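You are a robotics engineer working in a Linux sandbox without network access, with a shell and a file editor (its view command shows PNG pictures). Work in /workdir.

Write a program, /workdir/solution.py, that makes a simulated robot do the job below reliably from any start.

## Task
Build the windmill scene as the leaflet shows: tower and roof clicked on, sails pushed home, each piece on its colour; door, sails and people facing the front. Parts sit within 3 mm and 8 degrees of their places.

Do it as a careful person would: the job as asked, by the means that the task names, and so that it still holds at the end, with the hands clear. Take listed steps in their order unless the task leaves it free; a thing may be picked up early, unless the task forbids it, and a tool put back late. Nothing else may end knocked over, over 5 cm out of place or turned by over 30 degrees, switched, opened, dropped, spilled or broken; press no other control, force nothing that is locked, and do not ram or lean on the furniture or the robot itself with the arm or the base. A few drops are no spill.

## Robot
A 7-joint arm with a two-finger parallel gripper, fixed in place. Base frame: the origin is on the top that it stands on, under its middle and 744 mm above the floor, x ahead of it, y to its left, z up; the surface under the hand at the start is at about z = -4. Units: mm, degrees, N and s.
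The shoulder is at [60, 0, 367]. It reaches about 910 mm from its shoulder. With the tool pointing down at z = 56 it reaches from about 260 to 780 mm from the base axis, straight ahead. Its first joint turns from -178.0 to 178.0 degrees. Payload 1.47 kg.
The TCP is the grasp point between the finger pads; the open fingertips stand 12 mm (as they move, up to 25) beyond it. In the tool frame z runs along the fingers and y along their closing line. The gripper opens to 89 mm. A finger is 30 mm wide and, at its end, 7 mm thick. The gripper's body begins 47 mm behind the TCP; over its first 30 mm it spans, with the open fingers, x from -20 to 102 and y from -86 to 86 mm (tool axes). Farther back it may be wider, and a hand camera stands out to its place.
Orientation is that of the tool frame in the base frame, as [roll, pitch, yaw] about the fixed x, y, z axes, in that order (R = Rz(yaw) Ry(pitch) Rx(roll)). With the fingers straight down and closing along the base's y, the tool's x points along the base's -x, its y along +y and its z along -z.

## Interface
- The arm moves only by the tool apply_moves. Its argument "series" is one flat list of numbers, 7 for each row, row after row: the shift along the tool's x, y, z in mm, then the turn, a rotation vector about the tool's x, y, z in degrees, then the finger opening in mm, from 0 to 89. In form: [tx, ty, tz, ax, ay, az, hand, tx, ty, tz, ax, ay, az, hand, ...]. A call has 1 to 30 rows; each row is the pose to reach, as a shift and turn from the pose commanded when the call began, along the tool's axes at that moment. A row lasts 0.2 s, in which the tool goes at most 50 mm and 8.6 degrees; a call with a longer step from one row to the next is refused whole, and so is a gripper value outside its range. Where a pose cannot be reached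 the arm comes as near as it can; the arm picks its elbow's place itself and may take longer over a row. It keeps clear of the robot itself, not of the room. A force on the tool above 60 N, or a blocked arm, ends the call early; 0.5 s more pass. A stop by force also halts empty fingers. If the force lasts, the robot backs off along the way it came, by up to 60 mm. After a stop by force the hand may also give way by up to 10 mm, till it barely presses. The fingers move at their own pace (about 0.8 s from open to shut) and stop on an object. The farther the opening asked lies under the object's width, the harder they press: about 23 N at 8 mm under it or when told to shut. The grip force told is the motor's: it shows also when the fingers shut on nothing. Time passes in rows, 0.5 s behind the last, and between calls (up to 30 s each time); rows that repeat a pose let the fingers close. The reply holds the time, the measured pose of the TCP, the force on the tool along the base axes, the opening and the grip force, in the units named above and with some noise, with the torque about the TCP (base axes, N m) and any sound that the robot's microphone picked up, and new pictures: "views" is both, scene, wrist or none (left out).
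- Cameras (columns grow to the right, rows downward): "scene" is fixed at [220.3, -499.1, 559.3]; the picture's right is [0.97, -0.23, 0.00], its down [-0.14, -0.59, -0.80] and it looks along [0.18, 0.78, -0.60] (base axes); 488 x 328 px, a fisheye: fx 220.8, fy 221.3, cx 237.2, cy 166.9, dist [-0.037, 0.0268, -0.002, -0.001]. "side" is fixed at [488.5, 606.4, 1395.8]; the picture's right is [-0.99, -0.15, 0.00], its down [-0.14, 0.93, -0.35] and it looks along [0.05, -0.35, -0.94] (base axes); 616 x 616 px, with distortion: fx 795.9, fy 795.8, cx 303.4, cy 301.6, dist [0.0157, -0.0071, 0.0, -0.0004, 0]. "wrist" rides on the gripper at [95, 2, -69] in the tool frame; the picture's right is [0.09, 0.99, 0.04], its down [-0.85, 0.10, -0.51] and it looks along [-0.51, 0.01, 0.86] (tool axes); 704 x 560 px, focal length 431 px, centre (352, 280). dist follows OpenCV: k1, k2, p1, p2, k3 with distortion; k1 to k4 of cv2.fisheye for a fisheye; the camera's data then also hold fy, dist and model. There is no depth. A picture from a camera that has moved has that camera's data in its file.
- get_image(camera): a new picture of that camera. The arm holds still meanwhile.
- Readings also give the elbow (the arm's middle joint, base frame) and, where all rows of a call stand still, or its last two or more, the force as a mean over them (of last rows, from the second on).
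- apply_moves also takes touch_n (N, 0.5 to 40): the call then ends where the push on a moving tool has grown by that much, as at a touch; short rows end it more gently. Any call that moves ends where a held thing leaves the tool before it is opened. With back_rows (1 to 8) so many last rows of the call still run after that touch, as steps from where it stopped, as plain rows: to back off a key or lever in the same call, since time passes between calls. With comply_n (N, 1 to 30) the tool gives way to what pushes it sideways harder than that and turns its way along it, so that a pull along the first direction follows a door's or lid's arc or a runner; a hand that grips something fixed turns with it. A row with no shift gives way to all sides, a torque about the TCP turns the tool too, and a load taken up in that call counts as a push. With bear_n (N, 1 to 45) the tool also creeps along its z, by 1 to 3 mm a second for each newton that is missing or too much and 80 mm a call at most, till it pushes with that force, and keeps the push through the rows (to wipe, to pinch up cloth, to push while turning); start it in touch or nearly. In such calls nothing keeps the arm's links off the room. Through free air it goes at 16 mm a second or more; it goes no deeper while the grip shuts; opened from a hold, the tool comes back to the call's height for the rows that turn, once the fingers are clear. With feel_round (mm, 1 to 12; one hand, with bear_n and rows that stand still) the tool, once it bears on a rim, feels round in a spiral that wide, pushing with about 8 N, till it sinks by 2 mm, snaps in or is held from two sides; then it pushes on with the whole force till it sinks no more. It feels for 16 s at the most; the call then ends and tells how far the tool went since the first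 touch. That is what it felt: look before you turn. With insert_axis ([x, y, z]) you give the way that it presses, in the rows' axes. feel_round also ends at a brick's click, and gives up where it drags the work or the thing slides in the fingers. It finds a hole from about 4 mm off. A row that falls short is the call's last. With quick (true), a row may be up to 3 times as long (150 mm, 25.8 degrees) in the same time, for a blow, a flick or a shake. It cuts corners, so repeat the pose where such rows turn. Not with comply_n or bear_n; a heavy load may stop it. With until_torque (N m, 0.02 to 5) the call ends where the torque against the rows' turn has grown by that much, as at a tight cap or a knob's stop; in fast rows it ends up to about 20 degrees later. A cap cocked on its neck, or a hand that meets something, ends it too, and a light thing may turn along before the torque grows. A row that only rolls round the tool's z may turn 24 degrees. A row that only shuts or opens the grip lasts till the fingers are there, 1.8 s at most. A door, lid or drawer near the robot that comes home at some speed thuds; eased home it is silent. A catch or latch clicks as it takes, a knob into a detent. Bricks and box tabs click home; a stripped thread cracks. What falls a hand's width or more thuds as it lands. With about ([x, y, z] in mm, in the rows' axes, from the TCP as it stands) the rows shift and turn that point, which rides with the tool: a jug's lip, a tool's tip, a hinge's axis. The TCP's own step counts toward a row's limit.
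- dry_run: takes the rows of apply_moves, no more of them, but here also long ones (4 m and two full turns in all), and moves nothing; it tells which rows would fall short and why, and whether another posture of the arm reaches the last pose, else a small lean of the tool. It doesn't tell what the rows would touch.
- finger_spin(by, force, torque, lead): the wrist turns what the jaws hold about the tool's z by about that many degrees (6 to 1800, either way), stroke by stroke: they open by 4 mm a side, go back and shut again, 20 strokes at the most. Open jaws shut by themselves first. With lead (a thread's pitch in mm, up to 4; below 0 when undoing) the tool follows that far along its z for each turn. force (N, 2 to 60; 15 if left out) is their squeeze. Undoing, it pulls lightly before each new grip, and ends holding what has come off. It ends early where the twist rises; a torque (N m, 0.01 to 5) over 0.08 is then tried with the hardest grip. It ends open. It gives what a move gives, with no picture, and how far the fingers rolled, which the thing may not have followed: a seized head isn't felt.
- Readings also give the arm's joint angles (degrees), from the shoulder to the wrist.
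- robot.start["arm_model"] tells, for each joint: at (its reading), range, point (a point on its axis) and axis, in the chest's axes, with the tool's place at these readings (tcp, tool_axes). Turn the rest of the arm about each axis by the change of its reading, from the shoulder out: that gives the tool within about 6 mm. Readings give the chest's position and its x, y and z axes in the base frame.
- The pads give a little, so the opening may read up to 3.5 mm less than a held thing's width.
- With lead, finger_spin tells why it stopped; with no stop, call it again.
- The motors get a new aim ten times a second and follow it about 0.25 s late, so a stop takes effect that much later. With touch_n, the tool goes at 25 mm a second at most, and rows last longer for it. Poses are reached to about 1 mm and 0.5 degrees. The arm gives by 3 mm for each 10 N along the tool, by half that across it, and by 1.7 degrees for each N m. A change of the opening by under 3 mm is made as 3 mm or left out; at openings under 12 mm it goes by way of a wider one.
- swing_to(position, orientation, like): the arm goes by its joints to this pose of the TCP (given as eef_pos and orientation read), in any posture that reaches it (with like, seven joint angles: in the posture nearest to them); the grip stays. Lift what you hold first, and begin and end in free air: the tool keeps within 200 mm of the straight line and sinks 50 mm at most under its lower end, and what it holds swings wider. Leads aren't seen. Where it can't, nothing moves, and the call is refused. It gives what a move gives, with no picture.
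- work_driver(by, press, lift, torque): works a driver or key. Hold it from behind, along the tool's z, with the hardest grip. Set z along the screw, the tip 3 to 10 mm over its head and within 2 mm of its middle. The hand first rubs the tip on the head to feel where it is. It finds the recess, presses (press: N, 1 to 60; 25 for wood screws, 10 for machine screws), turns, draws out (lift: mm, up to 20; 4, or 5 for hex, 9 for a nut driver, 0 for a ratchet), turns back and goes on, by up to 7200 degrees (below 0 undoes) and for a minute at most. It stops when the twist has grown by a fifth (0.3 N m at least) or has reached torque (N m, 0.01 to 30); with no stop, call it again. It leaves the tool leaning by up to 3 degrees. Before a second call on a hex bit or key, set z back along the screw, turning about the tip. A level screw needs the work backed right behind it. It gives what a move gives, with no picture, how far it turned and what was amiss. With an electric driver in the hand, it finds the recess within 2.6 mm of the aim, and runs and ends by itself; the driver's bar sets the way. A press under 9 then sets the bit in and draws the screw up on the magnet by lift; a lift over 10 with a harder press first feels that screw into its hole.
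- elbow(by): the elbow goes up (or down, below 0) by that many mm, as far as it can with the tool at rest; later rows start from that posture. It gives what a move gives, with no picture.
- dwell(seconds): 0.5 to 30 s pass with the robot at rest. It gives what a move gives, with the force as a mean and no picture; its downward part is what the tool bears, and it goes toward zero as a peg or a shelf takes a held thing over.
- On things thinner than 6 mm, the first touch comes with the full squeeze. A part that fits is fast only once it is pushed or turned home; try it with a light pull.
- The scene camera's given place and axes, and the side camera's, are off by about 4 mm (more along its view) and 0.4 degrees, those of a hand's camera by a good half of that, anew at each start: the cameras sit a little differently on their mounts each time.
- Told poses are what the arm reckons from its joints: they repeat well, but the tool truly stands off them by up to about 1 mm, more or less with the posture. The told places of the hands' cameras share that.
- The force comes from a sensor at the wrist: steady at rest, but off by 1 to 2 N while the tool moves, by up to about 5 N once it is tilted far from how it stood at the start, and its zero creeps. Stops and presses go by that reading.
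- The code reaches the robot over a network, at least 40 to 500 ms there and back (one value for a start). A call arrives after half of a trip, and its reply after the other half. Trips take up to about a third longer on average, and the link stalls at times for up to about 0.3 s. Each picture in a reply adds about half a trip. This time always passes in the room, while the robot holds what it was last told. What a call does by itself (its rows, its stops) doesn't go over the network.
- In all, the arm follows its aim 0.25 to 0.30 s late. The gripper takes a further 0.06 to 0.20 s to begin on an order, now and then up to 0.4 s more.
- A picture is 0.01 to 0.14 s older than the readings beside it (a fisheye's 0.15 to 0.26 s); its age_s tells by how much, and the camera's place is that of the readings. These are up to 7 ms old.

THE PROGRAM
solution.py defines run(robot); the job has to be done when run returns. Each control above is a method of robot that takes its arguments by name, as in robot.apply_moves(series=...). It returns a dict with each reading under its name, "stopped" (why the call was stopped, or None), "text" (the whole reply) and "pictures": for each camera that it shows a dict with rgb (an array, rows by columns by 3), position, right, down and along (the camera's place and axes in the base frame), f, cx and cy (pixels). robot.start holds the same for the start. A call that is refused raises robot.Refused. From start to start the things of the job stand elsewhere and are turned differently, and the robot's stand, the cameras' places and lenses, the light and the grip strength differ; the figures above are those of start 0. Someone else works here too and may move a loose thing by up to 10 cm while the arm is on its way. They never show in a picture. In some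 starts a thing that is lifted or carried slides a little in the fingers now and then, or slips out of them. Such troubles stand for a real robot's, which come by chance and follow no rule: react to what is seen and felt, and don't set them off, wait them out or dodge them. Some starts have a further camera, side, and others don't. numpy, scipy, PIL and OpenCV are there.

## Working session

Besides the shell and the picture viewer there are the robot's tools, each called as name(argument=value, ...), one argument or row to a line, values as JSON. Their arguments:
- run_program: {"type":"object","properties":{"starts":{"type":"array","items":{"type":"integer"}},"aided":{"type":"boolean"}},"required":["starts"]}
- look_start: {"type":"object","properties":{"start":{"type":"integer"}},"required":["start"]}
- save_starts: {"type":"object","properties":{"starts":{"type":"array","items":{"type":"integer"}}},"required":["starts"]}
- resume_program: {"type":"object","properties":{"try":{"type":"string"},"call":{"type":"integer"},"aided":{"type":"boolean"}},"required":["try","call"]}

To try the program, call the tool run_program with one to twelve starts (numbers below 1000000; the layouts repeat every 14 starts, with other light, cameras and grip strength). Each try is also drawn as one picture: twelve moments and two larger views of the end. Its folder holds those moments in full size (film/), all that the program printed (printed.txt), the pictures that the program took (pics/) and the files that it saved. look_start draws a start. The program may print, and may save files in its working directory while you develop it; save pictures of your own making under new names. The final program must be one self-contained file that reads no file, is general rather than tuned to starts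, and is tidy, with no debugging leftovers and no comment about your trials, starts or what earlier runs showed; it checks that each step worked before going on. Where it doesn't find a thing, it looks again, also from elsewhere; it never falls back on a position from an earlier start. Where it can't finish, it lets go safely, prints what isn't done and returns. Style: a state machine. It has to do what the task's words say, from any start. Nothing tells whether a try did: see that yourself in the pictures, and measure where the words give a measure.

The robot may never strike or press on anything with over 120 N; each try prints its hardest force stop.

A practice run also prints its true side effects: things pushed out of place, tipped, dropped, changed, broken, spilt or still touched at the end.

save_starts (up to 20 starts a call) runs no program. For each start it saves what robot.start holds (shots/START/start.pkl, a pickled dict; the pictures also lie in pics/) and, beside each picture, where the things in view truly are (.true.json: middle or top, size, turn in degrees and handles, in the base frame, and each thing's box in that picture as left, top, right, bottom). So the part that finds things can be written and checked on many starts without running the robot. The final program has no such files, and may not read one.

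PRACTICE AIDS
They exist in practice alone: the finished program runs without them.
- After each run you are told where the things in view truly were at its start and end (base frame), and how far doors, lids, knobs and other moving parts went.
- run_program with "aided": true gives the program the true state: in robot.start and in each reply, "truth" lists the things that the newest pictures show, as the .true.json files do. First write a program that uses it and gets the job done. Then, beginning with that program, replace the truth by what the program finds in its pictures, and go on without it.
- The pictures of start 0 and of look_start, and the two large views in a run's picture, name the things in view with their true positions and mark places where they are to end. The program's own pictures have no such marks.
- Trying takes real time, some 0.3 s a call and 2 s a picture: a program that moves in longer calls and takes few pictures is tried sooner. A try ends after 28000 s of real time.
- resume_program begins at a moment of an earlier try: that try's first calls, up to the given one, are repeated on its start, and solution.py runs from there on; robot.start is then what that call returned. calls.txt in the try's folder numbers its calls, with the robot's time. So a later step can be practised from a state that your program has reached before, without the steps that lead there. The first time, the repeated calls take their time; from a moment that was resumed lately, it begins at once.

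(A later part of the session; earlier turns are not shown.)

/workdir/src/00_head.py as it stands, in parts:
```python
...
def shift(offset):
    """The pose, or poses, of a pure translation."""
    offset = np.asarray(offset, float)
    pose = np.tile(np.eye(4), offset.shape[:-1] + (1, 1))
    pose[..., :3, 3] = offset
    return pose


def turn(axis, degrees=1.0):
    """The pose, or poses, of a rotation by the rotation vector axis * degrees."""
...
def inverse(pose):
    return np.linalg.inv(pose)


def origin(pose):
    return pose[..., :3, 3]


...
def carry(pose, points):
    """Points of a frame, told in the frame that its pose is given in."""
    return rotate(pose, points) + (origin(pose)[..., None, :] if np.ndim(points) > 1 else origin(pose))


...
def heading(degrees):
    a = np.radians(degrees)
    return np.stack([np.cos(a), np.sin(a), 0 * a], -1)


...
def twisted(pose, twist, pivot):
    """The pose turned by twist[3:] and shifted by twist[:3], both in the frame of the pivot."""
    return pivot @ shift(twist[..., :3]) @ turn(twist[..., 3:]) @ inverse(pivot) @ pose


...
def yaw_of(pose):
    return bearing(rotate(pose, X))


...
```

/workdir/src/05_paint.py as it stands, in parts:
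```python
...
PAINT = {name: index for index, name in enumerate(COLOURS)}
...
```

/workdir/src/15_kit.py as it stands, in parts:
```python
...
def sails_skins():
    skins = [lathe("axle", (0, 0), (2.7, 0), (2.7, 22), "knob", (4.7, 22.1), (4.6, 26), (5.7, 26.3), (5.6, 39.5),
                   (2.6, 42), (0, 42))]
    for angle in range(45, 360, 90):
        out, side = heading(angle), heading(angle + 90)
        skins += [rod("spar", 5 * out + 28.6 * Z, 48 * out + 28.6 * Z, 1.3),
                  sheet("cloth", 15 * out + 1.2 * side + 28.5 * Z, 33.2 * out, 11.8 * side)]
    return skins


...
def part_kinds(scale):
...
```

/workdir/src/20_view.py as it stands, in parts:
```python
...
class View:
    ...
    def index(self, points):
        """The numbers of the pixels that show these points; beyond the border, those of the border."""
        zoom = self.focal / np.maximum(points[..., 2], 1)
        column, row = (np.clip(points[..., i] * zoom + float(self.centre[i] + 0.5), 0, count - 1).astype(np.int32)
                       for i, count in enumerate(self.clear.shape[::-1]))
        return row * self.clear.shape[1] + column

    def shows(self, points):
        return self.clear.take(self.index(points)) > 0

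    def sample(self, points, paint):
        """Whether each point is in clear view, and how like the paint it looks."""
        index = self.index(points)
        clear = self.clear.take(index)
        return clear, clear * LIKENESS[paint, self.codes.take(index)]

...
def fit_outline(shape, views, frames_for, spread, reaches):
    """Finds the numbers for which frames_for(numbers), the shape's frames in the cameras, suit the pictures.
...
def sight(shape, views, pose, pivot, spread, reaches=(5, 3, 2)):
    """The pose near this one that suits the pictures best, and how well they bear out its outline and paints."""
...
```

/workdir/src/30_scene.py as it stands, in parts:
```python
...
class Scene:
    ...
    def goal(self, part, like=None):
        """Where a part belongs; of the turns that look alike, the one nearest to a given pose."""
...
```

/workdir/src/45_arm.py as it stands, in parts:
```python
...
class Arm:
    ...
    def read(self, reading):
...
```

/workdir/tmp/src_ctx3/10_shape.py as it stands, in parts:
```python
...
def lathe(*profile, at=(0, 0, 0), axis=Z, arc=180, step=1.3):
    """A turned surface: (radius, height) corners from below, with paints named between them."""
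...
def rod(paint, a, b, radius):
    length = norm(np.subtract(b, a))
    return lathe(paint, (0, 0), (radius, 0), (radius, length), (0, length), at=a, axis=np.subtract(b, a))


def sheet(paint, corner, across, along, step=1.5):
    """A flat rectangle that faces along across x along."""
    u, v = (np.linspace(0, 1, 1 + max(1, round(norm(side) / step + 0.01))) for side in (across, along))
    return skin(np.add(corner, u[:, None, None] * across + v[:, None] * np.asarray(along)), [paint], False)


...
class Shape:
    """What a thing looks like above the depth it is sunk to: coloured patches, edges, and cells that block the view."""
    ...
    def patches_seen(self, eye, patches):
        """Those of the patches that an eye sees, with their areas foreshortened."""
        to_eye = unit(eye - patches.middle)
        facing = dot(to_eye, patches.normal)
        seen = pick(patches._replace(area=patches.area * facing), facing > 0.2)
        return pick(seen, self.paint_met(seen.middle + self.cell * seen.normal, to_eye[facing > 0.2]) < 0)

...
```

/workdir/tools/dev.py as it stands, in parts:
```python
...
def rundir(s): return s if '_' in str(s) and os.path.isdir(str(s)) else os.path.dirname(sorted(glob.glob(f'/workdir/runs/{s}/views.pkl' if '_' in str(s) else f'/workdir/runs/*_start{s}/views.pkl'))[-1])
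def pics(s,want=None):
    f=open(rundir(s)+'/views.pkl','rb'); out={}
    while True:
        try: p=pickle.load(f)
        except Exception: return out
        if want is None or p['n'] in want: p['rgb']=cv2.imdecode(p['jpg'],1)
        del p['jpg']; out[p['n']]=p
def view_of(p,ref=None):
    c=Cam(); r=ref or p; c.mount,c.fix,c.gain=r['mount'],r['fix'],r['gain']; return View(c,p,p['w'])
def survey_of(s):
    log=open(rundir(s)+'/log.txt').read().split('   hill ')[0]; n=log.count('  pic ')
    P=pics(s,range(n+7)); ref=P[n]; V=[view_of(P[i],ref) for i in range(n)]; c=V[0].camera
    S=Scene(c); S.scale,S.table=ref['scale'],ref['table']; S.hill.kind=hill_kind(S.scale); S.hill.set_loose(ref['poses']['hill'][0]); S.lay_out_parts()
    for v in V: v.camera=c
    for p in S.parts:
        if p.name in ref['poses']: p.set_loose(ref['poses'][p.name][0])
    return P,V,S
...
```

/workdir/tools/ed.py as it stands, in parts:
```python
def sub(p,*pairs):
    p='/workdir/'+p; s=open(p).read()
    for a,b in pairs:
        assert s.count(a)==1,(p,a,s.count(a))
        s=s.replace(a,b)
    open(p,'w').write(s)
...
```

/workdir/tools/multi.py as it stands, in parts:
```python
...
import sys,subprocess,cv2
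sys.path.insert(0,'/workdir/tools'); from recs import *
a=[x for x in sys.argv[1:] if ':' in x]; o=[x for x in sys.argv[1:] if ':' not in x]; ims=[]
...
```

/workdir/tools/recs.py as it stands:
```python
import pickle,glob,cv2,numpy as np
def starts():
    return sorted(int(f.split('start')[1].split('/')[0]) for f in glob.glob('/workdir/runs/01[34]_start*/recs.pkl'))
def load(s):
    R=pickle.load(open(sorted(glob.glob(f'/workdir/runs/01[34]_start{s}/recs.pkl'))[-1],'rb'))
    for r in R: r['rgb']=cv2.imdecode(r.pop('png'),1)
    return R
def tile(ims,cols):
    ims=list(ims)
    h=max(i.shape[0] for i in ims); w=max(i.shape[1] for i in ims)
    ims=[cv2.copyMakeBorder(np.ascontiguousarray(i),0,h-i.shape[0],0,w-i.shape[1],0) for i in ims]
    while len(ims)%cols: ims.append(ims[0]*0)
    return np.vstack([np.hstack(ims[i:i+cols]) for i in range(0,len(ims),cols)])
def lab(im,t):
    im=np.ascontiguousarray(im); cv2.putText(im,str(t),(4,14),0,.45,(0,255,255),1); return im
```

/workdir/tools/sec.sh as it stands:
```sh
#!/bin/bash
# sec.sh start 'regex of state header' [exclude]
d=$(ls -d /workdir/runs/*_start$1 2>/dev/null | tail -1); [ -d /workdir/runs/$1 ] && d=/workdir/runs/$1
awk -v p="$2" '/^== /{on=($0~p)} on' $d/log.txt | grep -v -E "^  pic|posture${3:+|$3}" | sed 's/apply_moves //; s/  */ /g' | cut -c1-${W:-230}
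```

View /workdir/tmp/a.png

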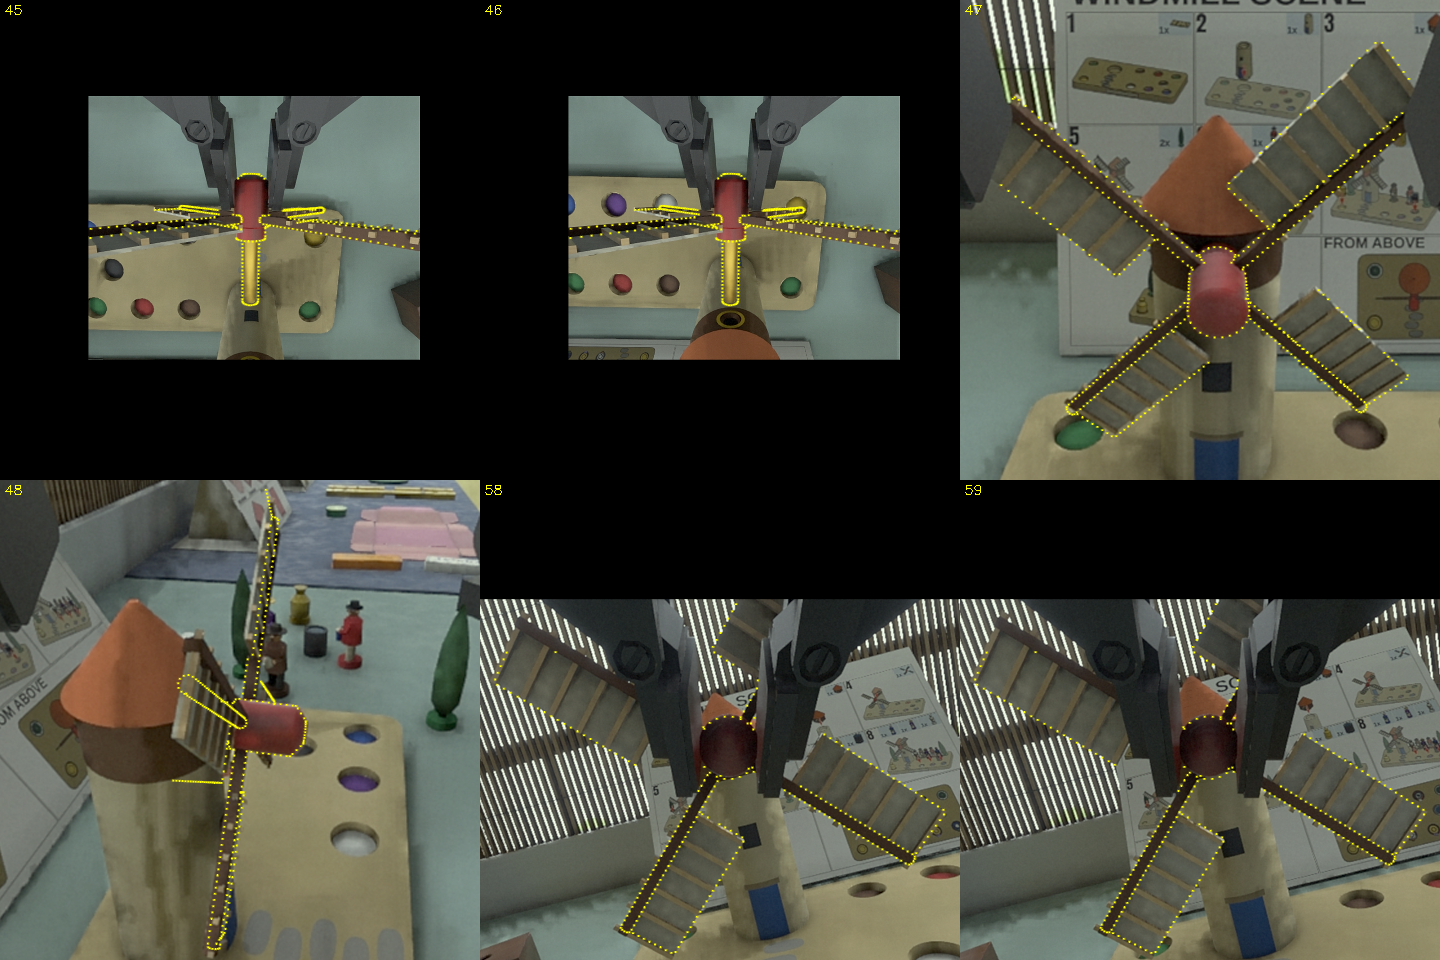

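```bash
cd /workdir && W=150 tools/sec.sh 42 'SEAT tower|CHECK tower' 'off' | head -28; echo; W=150 tools/sec.sh 43 'SEAT roof|PICK roof|CHECK roof' off| head -44; echo;  W=150 tools/sec.sh 48 'PICK right|SEAT right|CHECK right' off | head -30
```

```text
== SEAT tower call 113 t 139 cpu 23
 measure_load tower 1 q 0.43 [ 0. -0.2 0.7] [-0. 0.4 0.7] ERR [ 0.4 -0.8 0.7] yaw 0.8 tilt 0.2/0
 measure_load tower 1 q 0.20 [0.6 0.4 1.5] [-0.2 -0.2 2.9] ERR [ -1.8 -3.8 -10.2] yaw 0.7 tilt 29.6/0
 refit hill 1 q 0.48 [ 0.2 0.5 -0.1] [-0. 0. 0.] ERR [ 1.7 -0.2 1.3] yaw 0.9 tilt 0.0/0
 118 [-9.5 0.3 63.4 -0.1 0.4 0.7 0. ] at [673.9, 117.2, 143.8] F [0.38, 0.6, -5.28] w 59.5 
 measure_load tower 1 q 0.42 [ 0. -0. 0.] [-0. 0. 0.2] ERR [ 0.4 -0.3 0.3] yaw 1.5 tilt 0.2/0
 measure_load tower 1 q 0.21 [-0.4 0.4 -1.8] [-0.3 0.2 4. ] ERR [ -2.2 -4.5 -13.2] yaw 2.9 tilt 30.3/0
 refit hill 2 q 0.60 [ 0.2 0.1 -0. ] [-0. 0. 0.] ERR [ 1.6 -0.3 1.3] yaw 1.0 tilt 0.0/0
 120 [-1.6 0. 9.9 -0. 0. 0.2 0. ] at [673.7, 116.9, 134.2] F [0.59, 0.36, -4.83] w 59.5 
 121 [-3.2 0. 21.5 0. 0. 0. 0. ] at [673.4, 116.7, 129.9] F [0.2, 0.3, -4.7] w 59.5 stopped in row 6: touc 
 122 [0 0 0 0 0 0 0] at [674.3, 114.9, 120.6] F [-0.44, 0.27, -1.84] w 59.5 FEEL 
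 123 [-0. -0. 0. -0. 0. -0. 0.] at [674.2, 114.8, 120.5] F [-1.85, 1.54, 0.71] w 59.5 
 124 [-0.1 -0.5 -0. -0. 0. -0. 0. ] at [673.8, 115.0, 120.5] F [-1.04, 1.52, 0.82] w 59.5 
 125 [ 0. -0.4 0. -0. 0. -0. 0. ] at [673.8, 115.1, 120.5] F [-1.21, 1.28, 0.34] w 59.5 
 126 [-0. -0.4 -0. -0. 0. -0. 0. ] at [673.6, 115.1, 120.5] F [-0.55, 0.98, 0.02] w 59.5 
 127 [-0. -0.3 -0. -0. 0. -0. 0. ] at [673.6, 115.2, 120.5] F [-0.41, 0.78, 0.13] w 59.5 
 128 [-0. -0.2 -0. -0. 0. -0. 0. ] at [673.2, 115.4, 120.4] F [1.11, 0.1, -0.53] w 59.5 
 129 [ 0. 0.1 0. -0. 0. -0. 0. ] at [672.9, 115.7, 120.4] F [1.08, -0.11, -0.17] w 59.5 
 130 [-0. 0.1 -0. -0. 0. -0. 0. ] at [672.9, 115.7, 120.4] F [0.77, 0.17, -0.03] w 59.5 
 131 [ 0. -0. -0. -0. 0. -0. 73.1] at [672.8, 115.6, 120.4] F [0.71, 0.49, -0.59] w 72.8 
 132 [ 15.1 -0.5 -86.5 -0.2 -0.4 -1.3 73.1] at [673.2, 117.2, 206.3] F [-0.1, 0.2, -0.3] w 72.8 
== CHECK tower call 132 t 176 cpu 24
 refit hill 2 q 0.67 [ 0. -0.4 0.3] [ 0. 0. -0.1] ERR [ 0.3 -0.1 1.6] yaw 0.9 tilt 0.0/0
 measure_seated tower 2 q 0.46 [-1.1 -0.5 -0.6] [-0.1 -0. -0.6] ERR [0.6 0.6 1.1] yaw 0.5 tilt 0.1/0
 SITS tower True [ 0.4 -0.4 2.3] [-0. -0.1 -0.4]
== CHECK tower call 150 t 193 cpu 25
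 refit hill 2 q 0.68 [-0.2 0.1 0.1] [ 0. -0. 0.] ERR [ 0.7 -0.1 1.4] yaw 0.9 tilt 0.0/0
 measure_seated tower 2 q 0.46 [-0.3 0.2 -1.6] [-0. -0.1 0.1] ERR [1.1 0.5 0.8] yaw 0.6 tilt 0.1/0

== PICK roof call 187 t 213 cpu 23
 grip cost 0.8 pitch 8 aside 2 h 11 spin 0 [ 42.9 54.9 2.7 69.9 4.2 49.3 135.6]
 confirm_place roof 1 q 0.79 [-0.1 0.3 -0. ] [-0. -0. 0.] ERR [0.1 0.2 1. ] yaw 0.1 tilt 0.0/0
 194 [10.6 -0. 75.8 -0. 0. -0. 67.4] at [544.1, 501.3, 33.9] F [-0.19, 0.35, 0.22] w 66.7 
 gripped 54.3 27.7 of 55.4
== SEAT roof call 197 t 228 cpu 23
 measure_load roof 1 q 0.55 [-0. -0.2 0.4] [-0. -0.9 0.1] ERR [ 0.4 -0.8 1.3] yaw -0.3 tilt 1.0/0
 refit hill 1 q 0.52 [0.4 0.1 0.8] [-0. 0. -0.1] ERR [-0. -0.4 2.1] yaw -0.4 tilt 0.0/0
 refit tower 1 q 0.44 [-0.5 -0.2 -0. ] [-0. -0. -0.] ERR [-0.4 -0.6 1.6] yaw -0.6 tilt 0.0/0
 202 [ 9.2 -0.1 65.4 0. -0.9 0.2 0. ] at [341.9, 278.1, 174.8] F [0.03, 0.01, -0.5] w 54.3 
 measure_load roof 1 q 0.54 [-0. -0. 0.1] [-0. 0.2 -0.3] ERR [-0.6 -0.7 1.6] yaw -0.6 tilt 0.1/1
 refit hill 2 q 0.58 [-0.2 0. -0.2] [ 0. -0. -0.] ERR [-0.1 -0.3 1.9] yaw -0.4 tilt 0.0/0
 refit tower 2 q 0.47 [ 0. -0.1 -0.1] [-0. -0. -0.] ERR [-0.5 -0.6 1.2] yaw -0.6 tilt 0.0/0
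 204 [ 1.5 0. 10.4 -0. 0.2 -0.3 0. ] at [341.5, 278.9, 164.2] F [-0.05, 0.29, -0.34] w 54.3 
 205 [ 2.8 0. 18.3 0. -0. 0. 0. ] at [341.7, 278.9, 160.0] F [-0.1, 0.1, -0.3] w 54.3 stopped in row 6: touc 
 206 [0 0 0 0 0 0 0] at [341.9, 278.9, 153.0] F [-0.48, -0.19, 1.54] w 54.3 stopped in row 2: it sank and bears again, or is held from two sides; the 
 207 [ 0. 0. 0. 0. 0. -0. 0.] at [342.0, 279.1, 153.0] F [-0.23, 0.1, 1.2] w 54.3 
 208 [ 0. 0. 0. 0. 0. -0. 67.4] at [342.0, 279.1, 152.9] F [-0.2, 0.16, 0.37] w 66.7 
 209 [-13.7 1. -87.5 0.1 0.8 -0. 67.4] at [341.3, 278.1, 241.9] F [0.0, 0.3, 0.2] w 67.2 
== CHECK roof call 209 t 246 cpu 24
 refit hill 2 q 0.60 [ 0.3 -0. -0.6] [ 0. -0. -0.1] ERR [ 0.1 -1.4 1.3] yaw -0.5 tilt 0.0/0
 refit tower 2 q 0.52 [ 0.3 0.4 -0.6] [0. 0. 0.] ERR [ 0.2 -0.4 0.1] yaw 0.3 tilt 0.0/0
 measure_seated roof 2 q 0.67 [-0.1 -0.6 0. ] [-0.3 -0.7 0.7] ERR [-0.6 -1. 1.1] yaw 0.1 tilt 0.7/0
 SITS roof True [-0.1 0.5 1.5] [-0.4 -0.5 0.6]
== CHECK roof call 224 t 263 cpu 25
 refit hill 2 q 0.54 [ 0.7 0.2 -0.2] [-0. -0. -0.1] ERR [-0.4 -1.1 1.7] yaw 0.5 tilt 0.0/0
 refit tower 2 q 0.49 [-0.2 0.2 -0.2] [-0. -0. -0.1] ERR [-0.3 -0.8 0.3] yaw 0.2 tilt 0.0/0
 measure_seated roof 2 q 0.71 [ 0. 0. -0.4] [-0.3 0.5 -0.3] ERR [-0.2 -0.5 1.2] yaw -0.3 tilt 0.6/0
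 SITS roof True [-0. 0.3 0.3] [-0.3 0.4 0.2]

== PICK right cypress call 298 t 347 cpu 31
 grip cost 1.5 pitch 30 aside 8 h 22 spin -45 [ -9.9 15.9 8.9 129.9 26.5 55.7 35.5]
 confirm_place right cypress 1 q 0.74 [ 0.6 -1.3 0. ] [ 0. -0. -0.] ERR [ 0.8 -1.5 0.9] yaw 0.0 tilt 0.0/0
 304 [38.2 0. 66.3 0. 0. -0. 39.3] at [444.7, 70.9, 61.7] F [0.12, -0.45, 0.2] w 38.7 
 gripped 27.2 28.3 of 27.3
== SEAT right cypress call 307 t 355 cpu 32
 measure_load right cypress 1 q 0.57 [-0. 0.1 0. ] [-0. 1.8 0.2] ERR [0.6 0.9 0.6] yaw 0.0 tilt 1.9/0
 refit hill 1 q 0.42 [-0.6 -1.6 0.6] [ 0. -0. -0.] ERR [0.9 1.4 2.3] yaw 0.4 tilt 0.0/0
 313 [35.3 0.4 58.3 0. 1.8 0. 0. ] at [65.6, 335.5, 99.6] F [0.05, -0.15, -0.51] w 27.2 
 measure_load right cypress 1 q 0.52 [-0. 0.1 0. ] [-0. -0.1 -0. ] ERR [0.4 1. 0.2] yaw 0.0 tilt 0.2/2
 refit hill 2 q 0.64 [ 0. -0.3 0.3] [-0. -0. 0.] ERR [0.9 1.7 2.6] yaw 0.5 tilt 0.0/0
 315 [ 4.8 0. 8.4 0. -0.1 0. 0. ] at [66.3, 336.4, 90.1] F [0.07, -0.1, -0.58] w 27.2 
 316 [ 7.7 0. 14.3 0. 0. -0. 0. ] at [66.1, 335.9, 84.9] F [-0.8, -1.6, 0.5] w 27.2 stopped in row 7: touc 
 317 [0 0 0 0 0 0 0] at [67.1, 334.2, 79.7] F [0.24, -0.82, 2.45] w 27.2 FEEL 
 318 [ 0. -0. 0. 0. 0. -0. 0.] at [67.2, 334.1, 79.7] F [-2.58, 1.33, 2.6] w 27.2 
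 319 [ 0.1 -0.6 -0. 0. 0. -0. 0. ] at [67.2, 334.3, 79.6] F [-2.58, 0.52, 3.0] w 27.2 
 320 [-0.1 -0.5 0. 0. 0. -0. 0. ] at [67.3, 334.3, 79.6] F [-2.64, 0.48, 3.08] w 27.2 
 321 [-0.1 -0.5 0.1 0. 0. -0. 0. ] at [66.9, 334.3, 79.6] F [-0.68, 0.18, 2.83] w 27.2 
 322 [-0. -0.2 0. 0. 0. -0. 0. ] at [66.9, 334.2, 79.6] F [-0.71, 0.19, 2.75] w 27.2 
 323 [-0. -0.2 0. 0. 0. -0. 0. ] at [66.9, 334.2, 79.6] F [-0.73, 0.19, 2.77] w 27.2 
 324 [-0. -0.2 0. 0. 0. -0. 0. ] at [66.9, 334.2, 79.6] F [-0.74, 0.16, 2.76] w 27.2 
 325 [-0. -0.2 0. 0. 0. -0. 0. ] at [65.8, 334.1, 79.7] F [-0.06, -0.29, 3.06] w 27.2 
 326 [ 0. -0. 0. 0. 0. -0. 39.3] at [65.9, 334.1, 78.5] F [-0.25, -0.3, 1.02] w 39.3 
 327 [-42. -0.3 -77.7 -0.1 -1.8 0.3 39.3] at [64.9, 333.6, 167.9] F [-0.1, -0.5, 0.1] w 39.3 
== CHECK right cypress call 327 t 400 cpu 32
 refit hill 2 q 0.62 [-0.5 1. -0.4] [-0. 0. -0.] ERR [1.3 0.7 2.3] yaw 0.4 tilt 0.0/0
 measure_seated right cypress 2 q 0.71 [ 2.2 -0.7 -0.1] [-0. -0.3 1. ] ERR [0.9 0.4 0.3] yaw 0.0 tilt 0.3/0
 SITS right cypress True [0.1 0.1 0.6] [ 0.1 -0.3 0. ]
```

```bash
cd /workdir && W=150 tools/sec.sh 45 'PICK right|SEAT right|CHECK right' off | head -24;echo; W=150 tools/sec.sh 46 'PICK left|SEAT left|CHECK left' off | head -24
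```

```text
== PICK right cypress call 581 t 637 cpu 53
 grip cost 1.6 pitch 30 aside 7 h 22 spin 45 [ -2.6 12. -7.5 136. -23.8 56.2 -28.5]
 confirm_place right cypress 1 q 0.78 [ 0.3 0.1 -0. ] [0. 0. 0.] ERR [ 0.5 0.4 -0.5] yaw 0.0 tilt 0.0/0
 587 [38.3 0. 66.3 -0. -0. 0. 40.2] at [381.9, -129.2, 56.5] F [-0.06, 0.29, -0.26] w 40.0 
 gripped 27.9 26.9 of 28.2
== SEAT right cypress call 590 t 646 cpu 54
 measure_load right cypress 1 q 0.59 [-0. -0.2 -0.1] [0. 1.4 0.1] ERR [ 0.4 0.1 -0.3] yaw 0.0 tilt 1.4/0
 refit hill 1 q 0.80 [-0.7 -0.8 0.3] [-0. 0. -0.] ERR [0.2 0.9 1.7] yaw -0.3 tilt 0.0/0
 595 [34.1 -1.4 58.9 -0.1 1.4 -0.1 0. ] at [492.0, -65.9, 96.0] F [0.08, 0.27, -1.48] w 27.9 
 measure_load right cypress 1 q 0.49 [-0. -0.1 -0.4] [0. 0.6 0. ] ERR [ 0.8 0. -0.7] yaw 0.0 tilt 0.6/1
 refit hill 2 q 0.75 [-0.1 0.1 0.3] [-0. 0. 0.] ERR [0.3 0.9 2.1] yaw -0.3 tilt 0.0/0
 597 [4.5 0. 8. 0. 0.6 0. 0. ] at [491.9, -66.1, 86.4] F [0.06, 0.39, -1.26] w 27.9 
 598 [ 7.7 -0. 14.5 -0. 0. -0. 0. ] at [491.6, -65.9, 80.5] F [-1.2, 0.1, -0.7] w 27.9 stopped in row 8: touc 
 599 [0 0 0 0 0 0 0] at [490.8, -65.8, 74.8] F [-0.73, -0.3, 1.8] w 27.9 FEEL 1.0]] 
 600 [ 0. 0. -0. 0. 0. 0. 0.] at [490.9, -65.8, 74.8] F [-3.23, -0.84, 2.54] w 27.9 
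 601 [-0.6 0.3 0.3 0. 0. 0. 0. ] at [490.8, -65.7, 74.8] F [-2.26, -0.83, 1.29] w 27.9 
 602 [-0.4 0.3 0.2 0. 0. 0. 0. ] at [490.5, -65.8, 74.9] F [-1.04, -0.48, 0.29] w 27.9 
 603 [-0.2 0.2 0.1 0. 0. 0. 0. ] at [490.5, -65.8, 74.8] F [-0.78, -0.1, 0.11] w 27.9 
 604 [-0.1 0.1 0.1 0. 0. 0. 0. ] at [490.5, -65.8, 74.8] F [-0.72, 0.0, 0.08] w 27.9 
 605 [-0.1 0.1 0.1 0. 0. 0. 0. ] at [490.5, -65.8, 74.8] F [-0.68, 0.0, 0.06] w 27.9 
 606 [-0.1 0.1 0.1 0. 0. 0. 0. ] at [490.6, -65.8, 74.8] F [-0.64, 0.01, 0.07] w 27.9 
 607 [-0.1 0.1 0.1 0. 0. 0. 0. ] at [490.6, -65.8, 74.8] F [-0.63, 0.05, 0.07] w 27.9 
 608 [-0.1 0.1 0.1 0. 0. 0. 0. ] at [490.6, -65.8, 74.8] F [-0.58, 0.06, 0.03] w 27.9 
 609 [-0.1 0.1 0.1 0. 0. 0. 0. ] at [490.1, -65.9, 74.8] F [0.4, 0.38, 2.09] w 27.9 

== PICK left cypress call 368 t 654 cpu 34
 grip cost 1.8 pitch 30 aside 7 h 22 spin -45 [-24.5 -10.5 0.5 162.7 3.7 57.7 3.3]
 confirm_place left cypress 1 q 0.68 [ 0.5 -0.1 0. ] [-0. -0. 0.] ERR [-0.1 -0.5 -0.4] yaw 0.0 tilt 0.0/0
 375 [38.2 -0. 66.3 -0. 0. -0. 40.8] at [220.1, -58.6, 56.8] F [-0.41, -0.03, -0.39] w 41.2 
 gripped 28.8 28.3 of 28.8
== SEAT left cypress call 378 t 665 cpu 35
 no route 1 [-23.2 -10.6 -0.6 162.6 3.4 58. 3.7] [14. 52.4 -1.2 64.9 -2.9 92.5 -6.7]
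SETBACK seat: there is no clear way for the arm
== PICK left cypress call 396 t 687 cpu 36
 grip cost 1.7 pitch 30 aside 8 h 22 spin 60 [ 44.8 31.1 -1.2 104.9 -3.2 73.8 -5.6]
 confirm_place left cypress 1 q 0.72 [ 0.9 0.5 -0. ] [-0. -0. -0.] ERR [ 1.2 -0.4 -0.1] yaw 0.0 tilt 0.0/0
 402 [38.2 -0. 66.3 -0. 0. 0. 40.8] at [383.3, 290.0, 56.7] F [-0.31, -0.28, -0.16] w 40.7 
 gripped 28.8 27.8 of 28.8
== SEAT left cypress call 405 t 699 cpu 36
 measure_load left cypress 1 q 0.53 [-0. 0.1 0.1] [-0. 1.6 0.1] ERR [ 1.4 -0. 0.5] yaw 0.0 tilt 1.6/0
 refit hill 1 q 0.54 [0. 0.4 0.4] [ 0. -0. 0.1] ERR [ 0.2 -0.4 2. ] yaw 0.2 tilt 0.0/0
 410 [34. 0.2 59. 0. 1.6 0.1 0. ] at [596.0, 109.0, 96.3] F [-0.21, -0.24, -1.58] w 28.8 
 measure_load left cypress 1 q 0.52 [-0. 0. -0.2] [-0. 0.2 -0.3] ERR [ 1.7 -0.7 0.2] yaw 0.0 tilt 0.3/1
 refit hill 2 q 0.63 [ 0.2 0. -0. ] [ 0. -0. 0.1] ERR [ 0.2 -0.6 2. ] yaw 0.2 tilt 0.0/0
 412 [ 4.5 -0.1 8.7 -0. 0.2 -0. 0. ] at [595.9, 108.8, 86.6] F [-0.29, -0.23, -1.35] w 28.8 
 413 [ 7.9 -0. 14.6 0. 0. 0. 0. ] at [595.2, 108.9, 80.1] F [-0.9, -0.6, -1.2] w 28.8 stopped in row 8: touc 
 414 [0 0 0 0 0 0 0] at [592.9, 109.6, 75.9] F [-0.69, 0.0, 1.48] w 28.8 FEEL 1.0]] 
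 415 [ 0. 0. -0. 0. 0. 0. 0.] at [593.0, 109.6, 75.9] F [-0.07, -0.94, 2.65] w 28.8 
 416 [-0. 0.1 0. 0. 0. 0. 0. ] at [592.8, 109.9, 75.9] F [1.52, -1.05, 1.92] w 28.8 
```

```bash
cd /workdir && cat > tools/t17.py <<'E'
from dev import *
import re
def sk(pitch,z0=28.5,w=11.8):
    skins = [lathe("axle", (0, 0), (2.7, 0), (2.7, 22), "knob", (4.7, 22.1), (4.6, 26), (5.7, 26.3), (5.6, 39.5),(2.6, 42), (0, 42))]
    for angle in range(45, 360, 90):
        out, side = heading(angle), heading(angle + 90)
        skins += [rod("spar", 5 * out + 28.6 * Z, 48 * out + 28.6 * Z, 1.3),
                  sheet("cloth", 15 * out + 1.2 * side + z0 * Z, 33.2 * out, w * side-pitch*Z)]
    return skins
sets=[]
for s in (44,45,46,48):
    log=open(rundir(s)+'/log.txt').read()
    groups=[[int(n) for n in re.findall(r'  pic (\d+)',b)] for b in log.split('== ') if b.startswith(('CHECK sails','INSPECT sails'))]
    groups=[g for g in groups if len(g)>=2][:3]
    P=pics(s,[n for g in groups for n in g])
    for g in groups:
        q=P[g[-1]+1]
        if 'sails' in q['poses']: sets.append((s,g,[view_of(P[n],q) for n in g],*q['poses']['sails'],q['scale']))
for pitch,z0 in [(0,28.5),(1.5,28.5),(2.5,28.5),(3.5,28.5),(4.5,28.5),(2.5,28),(3.5,28),(2.5,29),(3.5,29),(1.5,27.5)]:
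    out=[]
    for s,g,V,pose,seated,sc in sets:
        sh=Shape(sk(pitch,z0),sc,22 if seated else -1)
        cams=inverse(np.array([v.pose for v in V])); piv=pose@shift(sc*28*Z)
        f=fit_outline(sh,V,lambda t:cams@twisted(pose,t,piv),[2,2,2,2,2,4],(8,5,3,2))
        out.append(f.support)
    print(pitch,z0,np.array(out),np.mean(out).round(3))
# colours
for s,g,V,pose,seated,sc in sets:
    sh=Shape(sk(2.5),sc,22 if seated else -1)
    for v in V:
        fr=inverse(v.pose)@pose; seen=sh.patches_seen(origin(inverse(fr)),sh.patches); pts=carry(fr,seen.middle); ok=v.shows(pts)
        col=(v.rgb*v.camera.gain).reshape(-1,3)[v.index(pts)]; lk=v.sample(pts,seen.paint)[1]
        print(s,g,seated,*[(n,np.median(col[m],0).astype(int).tolist(),round(float(lk[m].mean()),2)) for n in ('axle','knob','spar','cloth') for m in [ok&(seen.paint==PAINT[n])] if m.sum()>3])
E
cd tools && python t17.py
```

```text
0 28.5 [0.5  0.07 0.08 0.47 0.08 0.1  0.41 0.23 0.46 0.46 0.42] 0.299
1.5 28.5 [0.49 0.07 0.08 0.45 0.08 0.1  0.41 0.22 0.44 0.44 0.4 ] 0.289
2.5 28.5 [0.47 0.06 0.08 0.44 0.07 0.1  0.39 0.23 0.43 0.42 0.38] 0.281
3.5 28.5 [0.46 0.06 0.08 0.41 0.07 0.1  0.38 0.22 0.42 0.42 0.36] 0.272
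4.5 28.5 [0.46 0.06 0.08 0.41 0.08 0.1  0.38 0.21 0.42 0.41 0.35] 0.269
2.5 28 [0.46 0.06 0.08 0.41 0.07 0.1  0.41 0.22 0.42 0.42 0.36] 0.275
3.5 28 [0.46 0.06 0.08 0.39 0.07 0.1  0.4  0.21 0.41 0.41 0.36] 0.27
2.5 29 [0.47 0.07 0.08 0.43 0.08 0.1  0.37 0.22 0.43 0.43 0.39] 0.279
3.5 29 [0.47 0.07 0.08 0.41 0.08 0.1  0.35 0.22 0.42 0.43 0.36] 0.271
1.5 27.5 [0.44 0.06 0.08 0.42 0.08 0.09 0.37 0.22 0.39 0.39 0.36] 0.266
44 [52, 53] False ('axle', [31, 28, 24], 0.48) ('knob', [55, 18, 13], 0.66) ('spar', [38, 27, 22], 0.75) ('cloth', [90, 90, 77], 0.63)
44 [52, 53] False ('knob', [73, 20, 16], 0.59) ('spar', [45, 32, 24], 0.82) ('cloth', [90, 84, 70], 0.65)
44 [59, 60] True ('knob', [58, 52, 38], 0.04) ('spar', [87, 89, 65], 0.23) ('cloth', [88, 94, 82], 0.3)
44 [59, 60] True ('knob', [93, 97, 77], 0.01) ('spar', [81, 85, 72], 0.28) ('cloth', [56, 56, 36], 0.23)
44 [74, 75] True ('knob', [53, 49, 33], 0.06) ('spar', [80, 87, 74], 0.22) ('cloth', [84, 96, 87], 0.23)
44 [74, 75] True ('knob', [96, 90, 66], 0.01) ('spar', [67, 61, 46], 0.22) ('cloth', [50, 33, 22], 0.21)
45 [51, 52] False ('axle', [54, 57, 27], 0.3) ('knob', [65, 23, 13], 0.38) ('spar', [49, 32, 19], 0.75) ('cloth', [91, 89, 73], 0.7)
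45 [51, 52] False ('knob', [103, 34, 23], 0.39) ('spar', [52, 39, 28], 0.8) ('cloth', [97, 86, 67], 0.45)
45 [58, 59] True ('knob', [69, 65, 49], 0.02) ('spar', [96, 93, 72], 0.23) ('cloth', [90, 83, 68], 0.48)
45 [58, 59] True ('knob', [143, 128, 98], 0.01) ('spar', [103, 111, 91], 0.14) ('cloth', [80, 92, 99], 0.09)
45 [74, 75] True ('knob', [70, 65, 45], 0.05) ('spar', [87, 80, 65], 0.29) ('cloth', [97, 90, 81], 0.54)
45 [74, 75] True ('knob', [145, 131, 95], 0.06) ('spar', [61, 55, 36], 0.24) ('cloth', [79, 73, 49], 0.1)
46 [42, 43] False ('axle', [42, 36, 34], 0.15) ('knob', [52, 23, 17], 0.54) ('spar', [51, 38, 28], 0.79) ('cloth', [113, 114, 95], 0.71)
46 [42, 43] False ('axle', [49, 33, 16], 0.41) ('knob', [83, 21, 18], 0.59) ('spar', [54, 40, 30], 0.84) ('cloth', [105, 103, 84], 0.66)
46 [47, 48] True ('knob', [88, 38, 35], 0.62) ('spar', [45, 45, 31], 0.45) ('cloth', [53, 52, 38], 0.6)
46 [47, 48] True ('knob', [56, 25, 20], 0.6) ('spar', [42, 33, 23], 0.76) ('cloth', [46, 42, 30], 0.31)
46 [55, 56] False ('axle', [64, 63, 33], 0.2) ('knob', [87, 28, 25], 0.65) ('spar', [61, 48, 36], 0.79) ('cloth', [112, 111, 88], 0.63)
46 [55, 56] False ('axle', [44, 40, 12], 0.3) ('knob', [55, 23, 18], 0.65) ('spar', [60, 46, 35], 0.75) ('cloth', [118, 119, 101], 0.69)
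48 [57, 58] False ('axle', [24, 20, 19], 0.2) ('knob', [65, 16, 9], 0.53) ('spar', [49, 38, 27], 0.76) ('cloth', [99, 96, 85], 0.59)
48 [57, 58] False ('axle', [31, 18, 11], 0.33) ('knob', [70, 17, 8], 0.28) ('spar', [46, 32, 21], 0.77) ('cloth', [99, 95, 84], 0.63)
48 [62, 63] True ('knob', [72, 22, 14], 0.56) ('spar', [36, 25, 16], 0.64) ('cloth', [61, 58, 46], 0.64)
48 [62, 63] True ('knob', [78, 26, 19], 0.42) ('spar', [64, 48, 34], 0.55) ('cloth', [57, 50, 35], 0.21)
```

```bash
cd /workdir && cat tools/ed.py && cat > tmp/e1.py <<'E'
import sys; sys.path.insert(0,'/workdir/tools')
from ed import *
sub('15_kit','''                  sheet("cloth", 15 * out + 1.2 * side + 28.5 * Z, 33.2 * out, 11.8 * side)]''',
'''                  sheet("cloth", 15 * out + 1.2 * side + 28.5 * Z, 33.2 * out, 11.8 * side),
                  sheet("cloth", 15 * out + 1.2 * side + 28.5 * Z, 11.8 * side, 33.2 * out)]''')
E
python tmp/e1.py; cd tools; python show.py 46 45 48 42 43 part=sails size=380 next
```

```text
def sub(p,*pairs):
    p='/workdir/'+p; s=open(p).read()
    for a,b in pairs:
        assert s.count(a)==1,(p,a,s.count(a))
        s=s.replace(a,b)
    open(p,'w').write(s)
def cut(p,a,b,new):
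    p='/workdir/'+p; s=open(p).read(); assert s.count(a)==1,(a,s.count(a)); i=s.index(a); j=s.index(b,i+1) if b else len(s)
    open(p,'w').write(s[:i]+new+s[j:])Traceback (most recent call last):
  File "/workdir/tmp/e1.py", line 3, in <module>
    sub('15_kit','''                  sheet("cloth", 15 * out + 1.2 * side + 28.5 * Z, 33.2 * out, 11.8 * side)]''',
    ~~~^^^^^^^^^^^^^^^^^^^^^^^^^^^^^^^^^^^^^^^^^^^^^^^^^^^^^^^^^^^^^^^^^^^^^^^^^^^^^^^^^^^^^^^^^^^^^^^^^^^^^^^^^^^^^
    '''                  sheet("cloth", 15 * out + 1.2 * side + 28.5 * Z, 33.2 * out, 11.8 * side),
    ^^^^^^^^^^^^^^^^^^^^^^^^^^^^^^^^^^^^^^^^^^^^^^^^^^^^^^^^^^^^^^^^^^^^^^^^^^^^^^^^^^^^^^^^^^^^^^^
                      sheet("cloth", 15 * out + 1.2 * side + 28.5 * Z, 11.8 * side, 33.2 * out)]''')
                      ^^^^^^^^^^^^^^^^^^^^^^^^^^^^^^^^^^^^^^^^^^^^^^^^^^^^^^^^^^^^^^^^^^^^^^^^^^^^^^
  File "/workdir/tools/ed.py", line 2, in sub
    p='/workdir/'+p; s=open(p).read()
                       ~~~~^^^
FileNotFoundError: [Errno 2] No such file or directory: '/workdir/15_kit'
```

View /workdir/tmp/a.png

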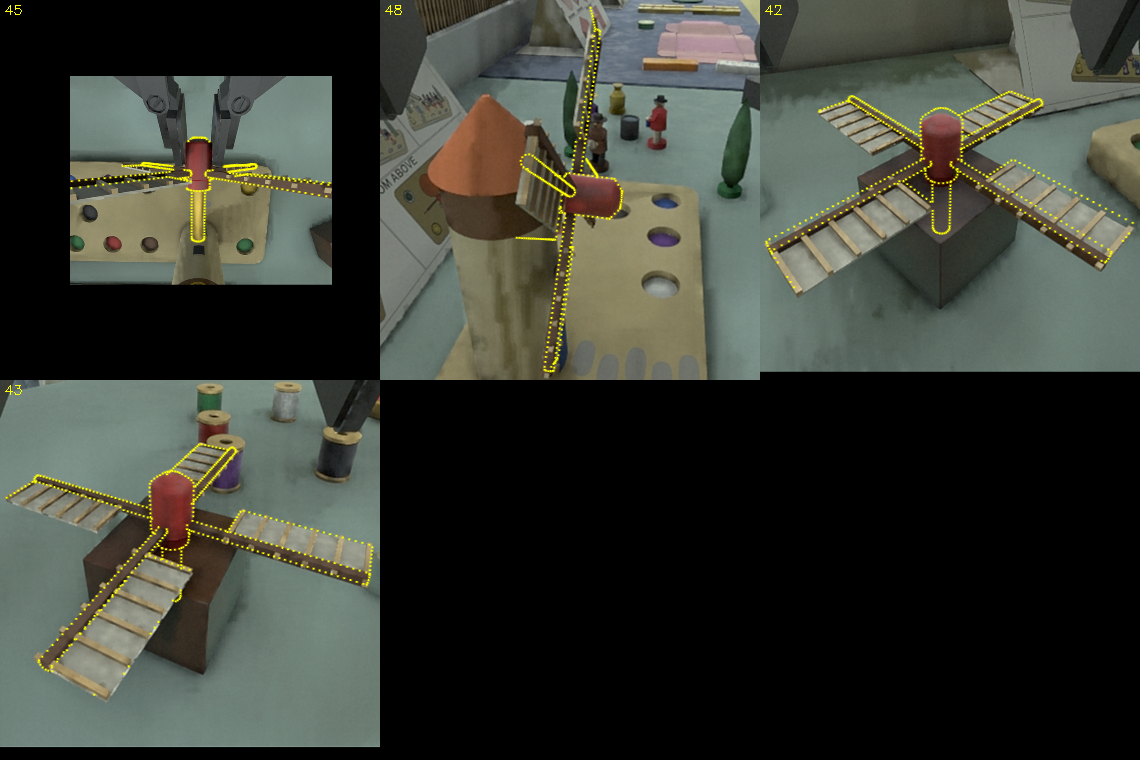

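```bash
cd /workdir && cat > tools/t18.py <<'E'
from dev import *
for s,ns in ((46,[47,48,49]+list(range(60,140,2))),(48,range(62,170,3)),(44,range(80,200,3))):
    P=pics(s,ns); K=part_kinds(P[max(P)]['scale'])['sails']; out=[]
    for n in ns:
        if n not in P or 'sails' not in P[n]['poses'] or not P[n]['poses']['sails'][1]: continue
        p=P[n]; v=view_of(p); roof=p['poses']['roof'][0]; goal=roof@shift(p['scale']*np.array([0,6.2,13.6]))@turn(X,92)
        if not v.shows(carry(inverse(v.pose)@goal,K.seated.hull)).mean()>0.6: continue
        best=max((sight(K.seated,[v],goal@turn(Z,a),goal@shift(K.sunk*Z),[.5,.5,.5,.5,.5,3],(6,3,2)) for a in range(-20,21,4)),key=quality_of)
        out.append('%d:%.1f(%.2f)'%(n,yaw_of(inverse(goal)@best.pose),best.quality))
    print(s,*out)
E
cd tools && python t18.py
```

```text
46 47:-0.1(0.43) 48:-1.3(0.39) 60:-0.7(0.44) 98:-1.1(0.38)
48 62:-1.1(0.45) 137:-20.0(0.43) 149:-1.7(0.46) 155:12.8(0.36)
44 89:11.5(0.15) 101:-12.8(0.12) 104:6.2(0.16) 107:6.8(0.08) 113:0.5(0.45) 164:-2.1(0.44) 179:1.0(0.51) 182:1.4(0.45)
```

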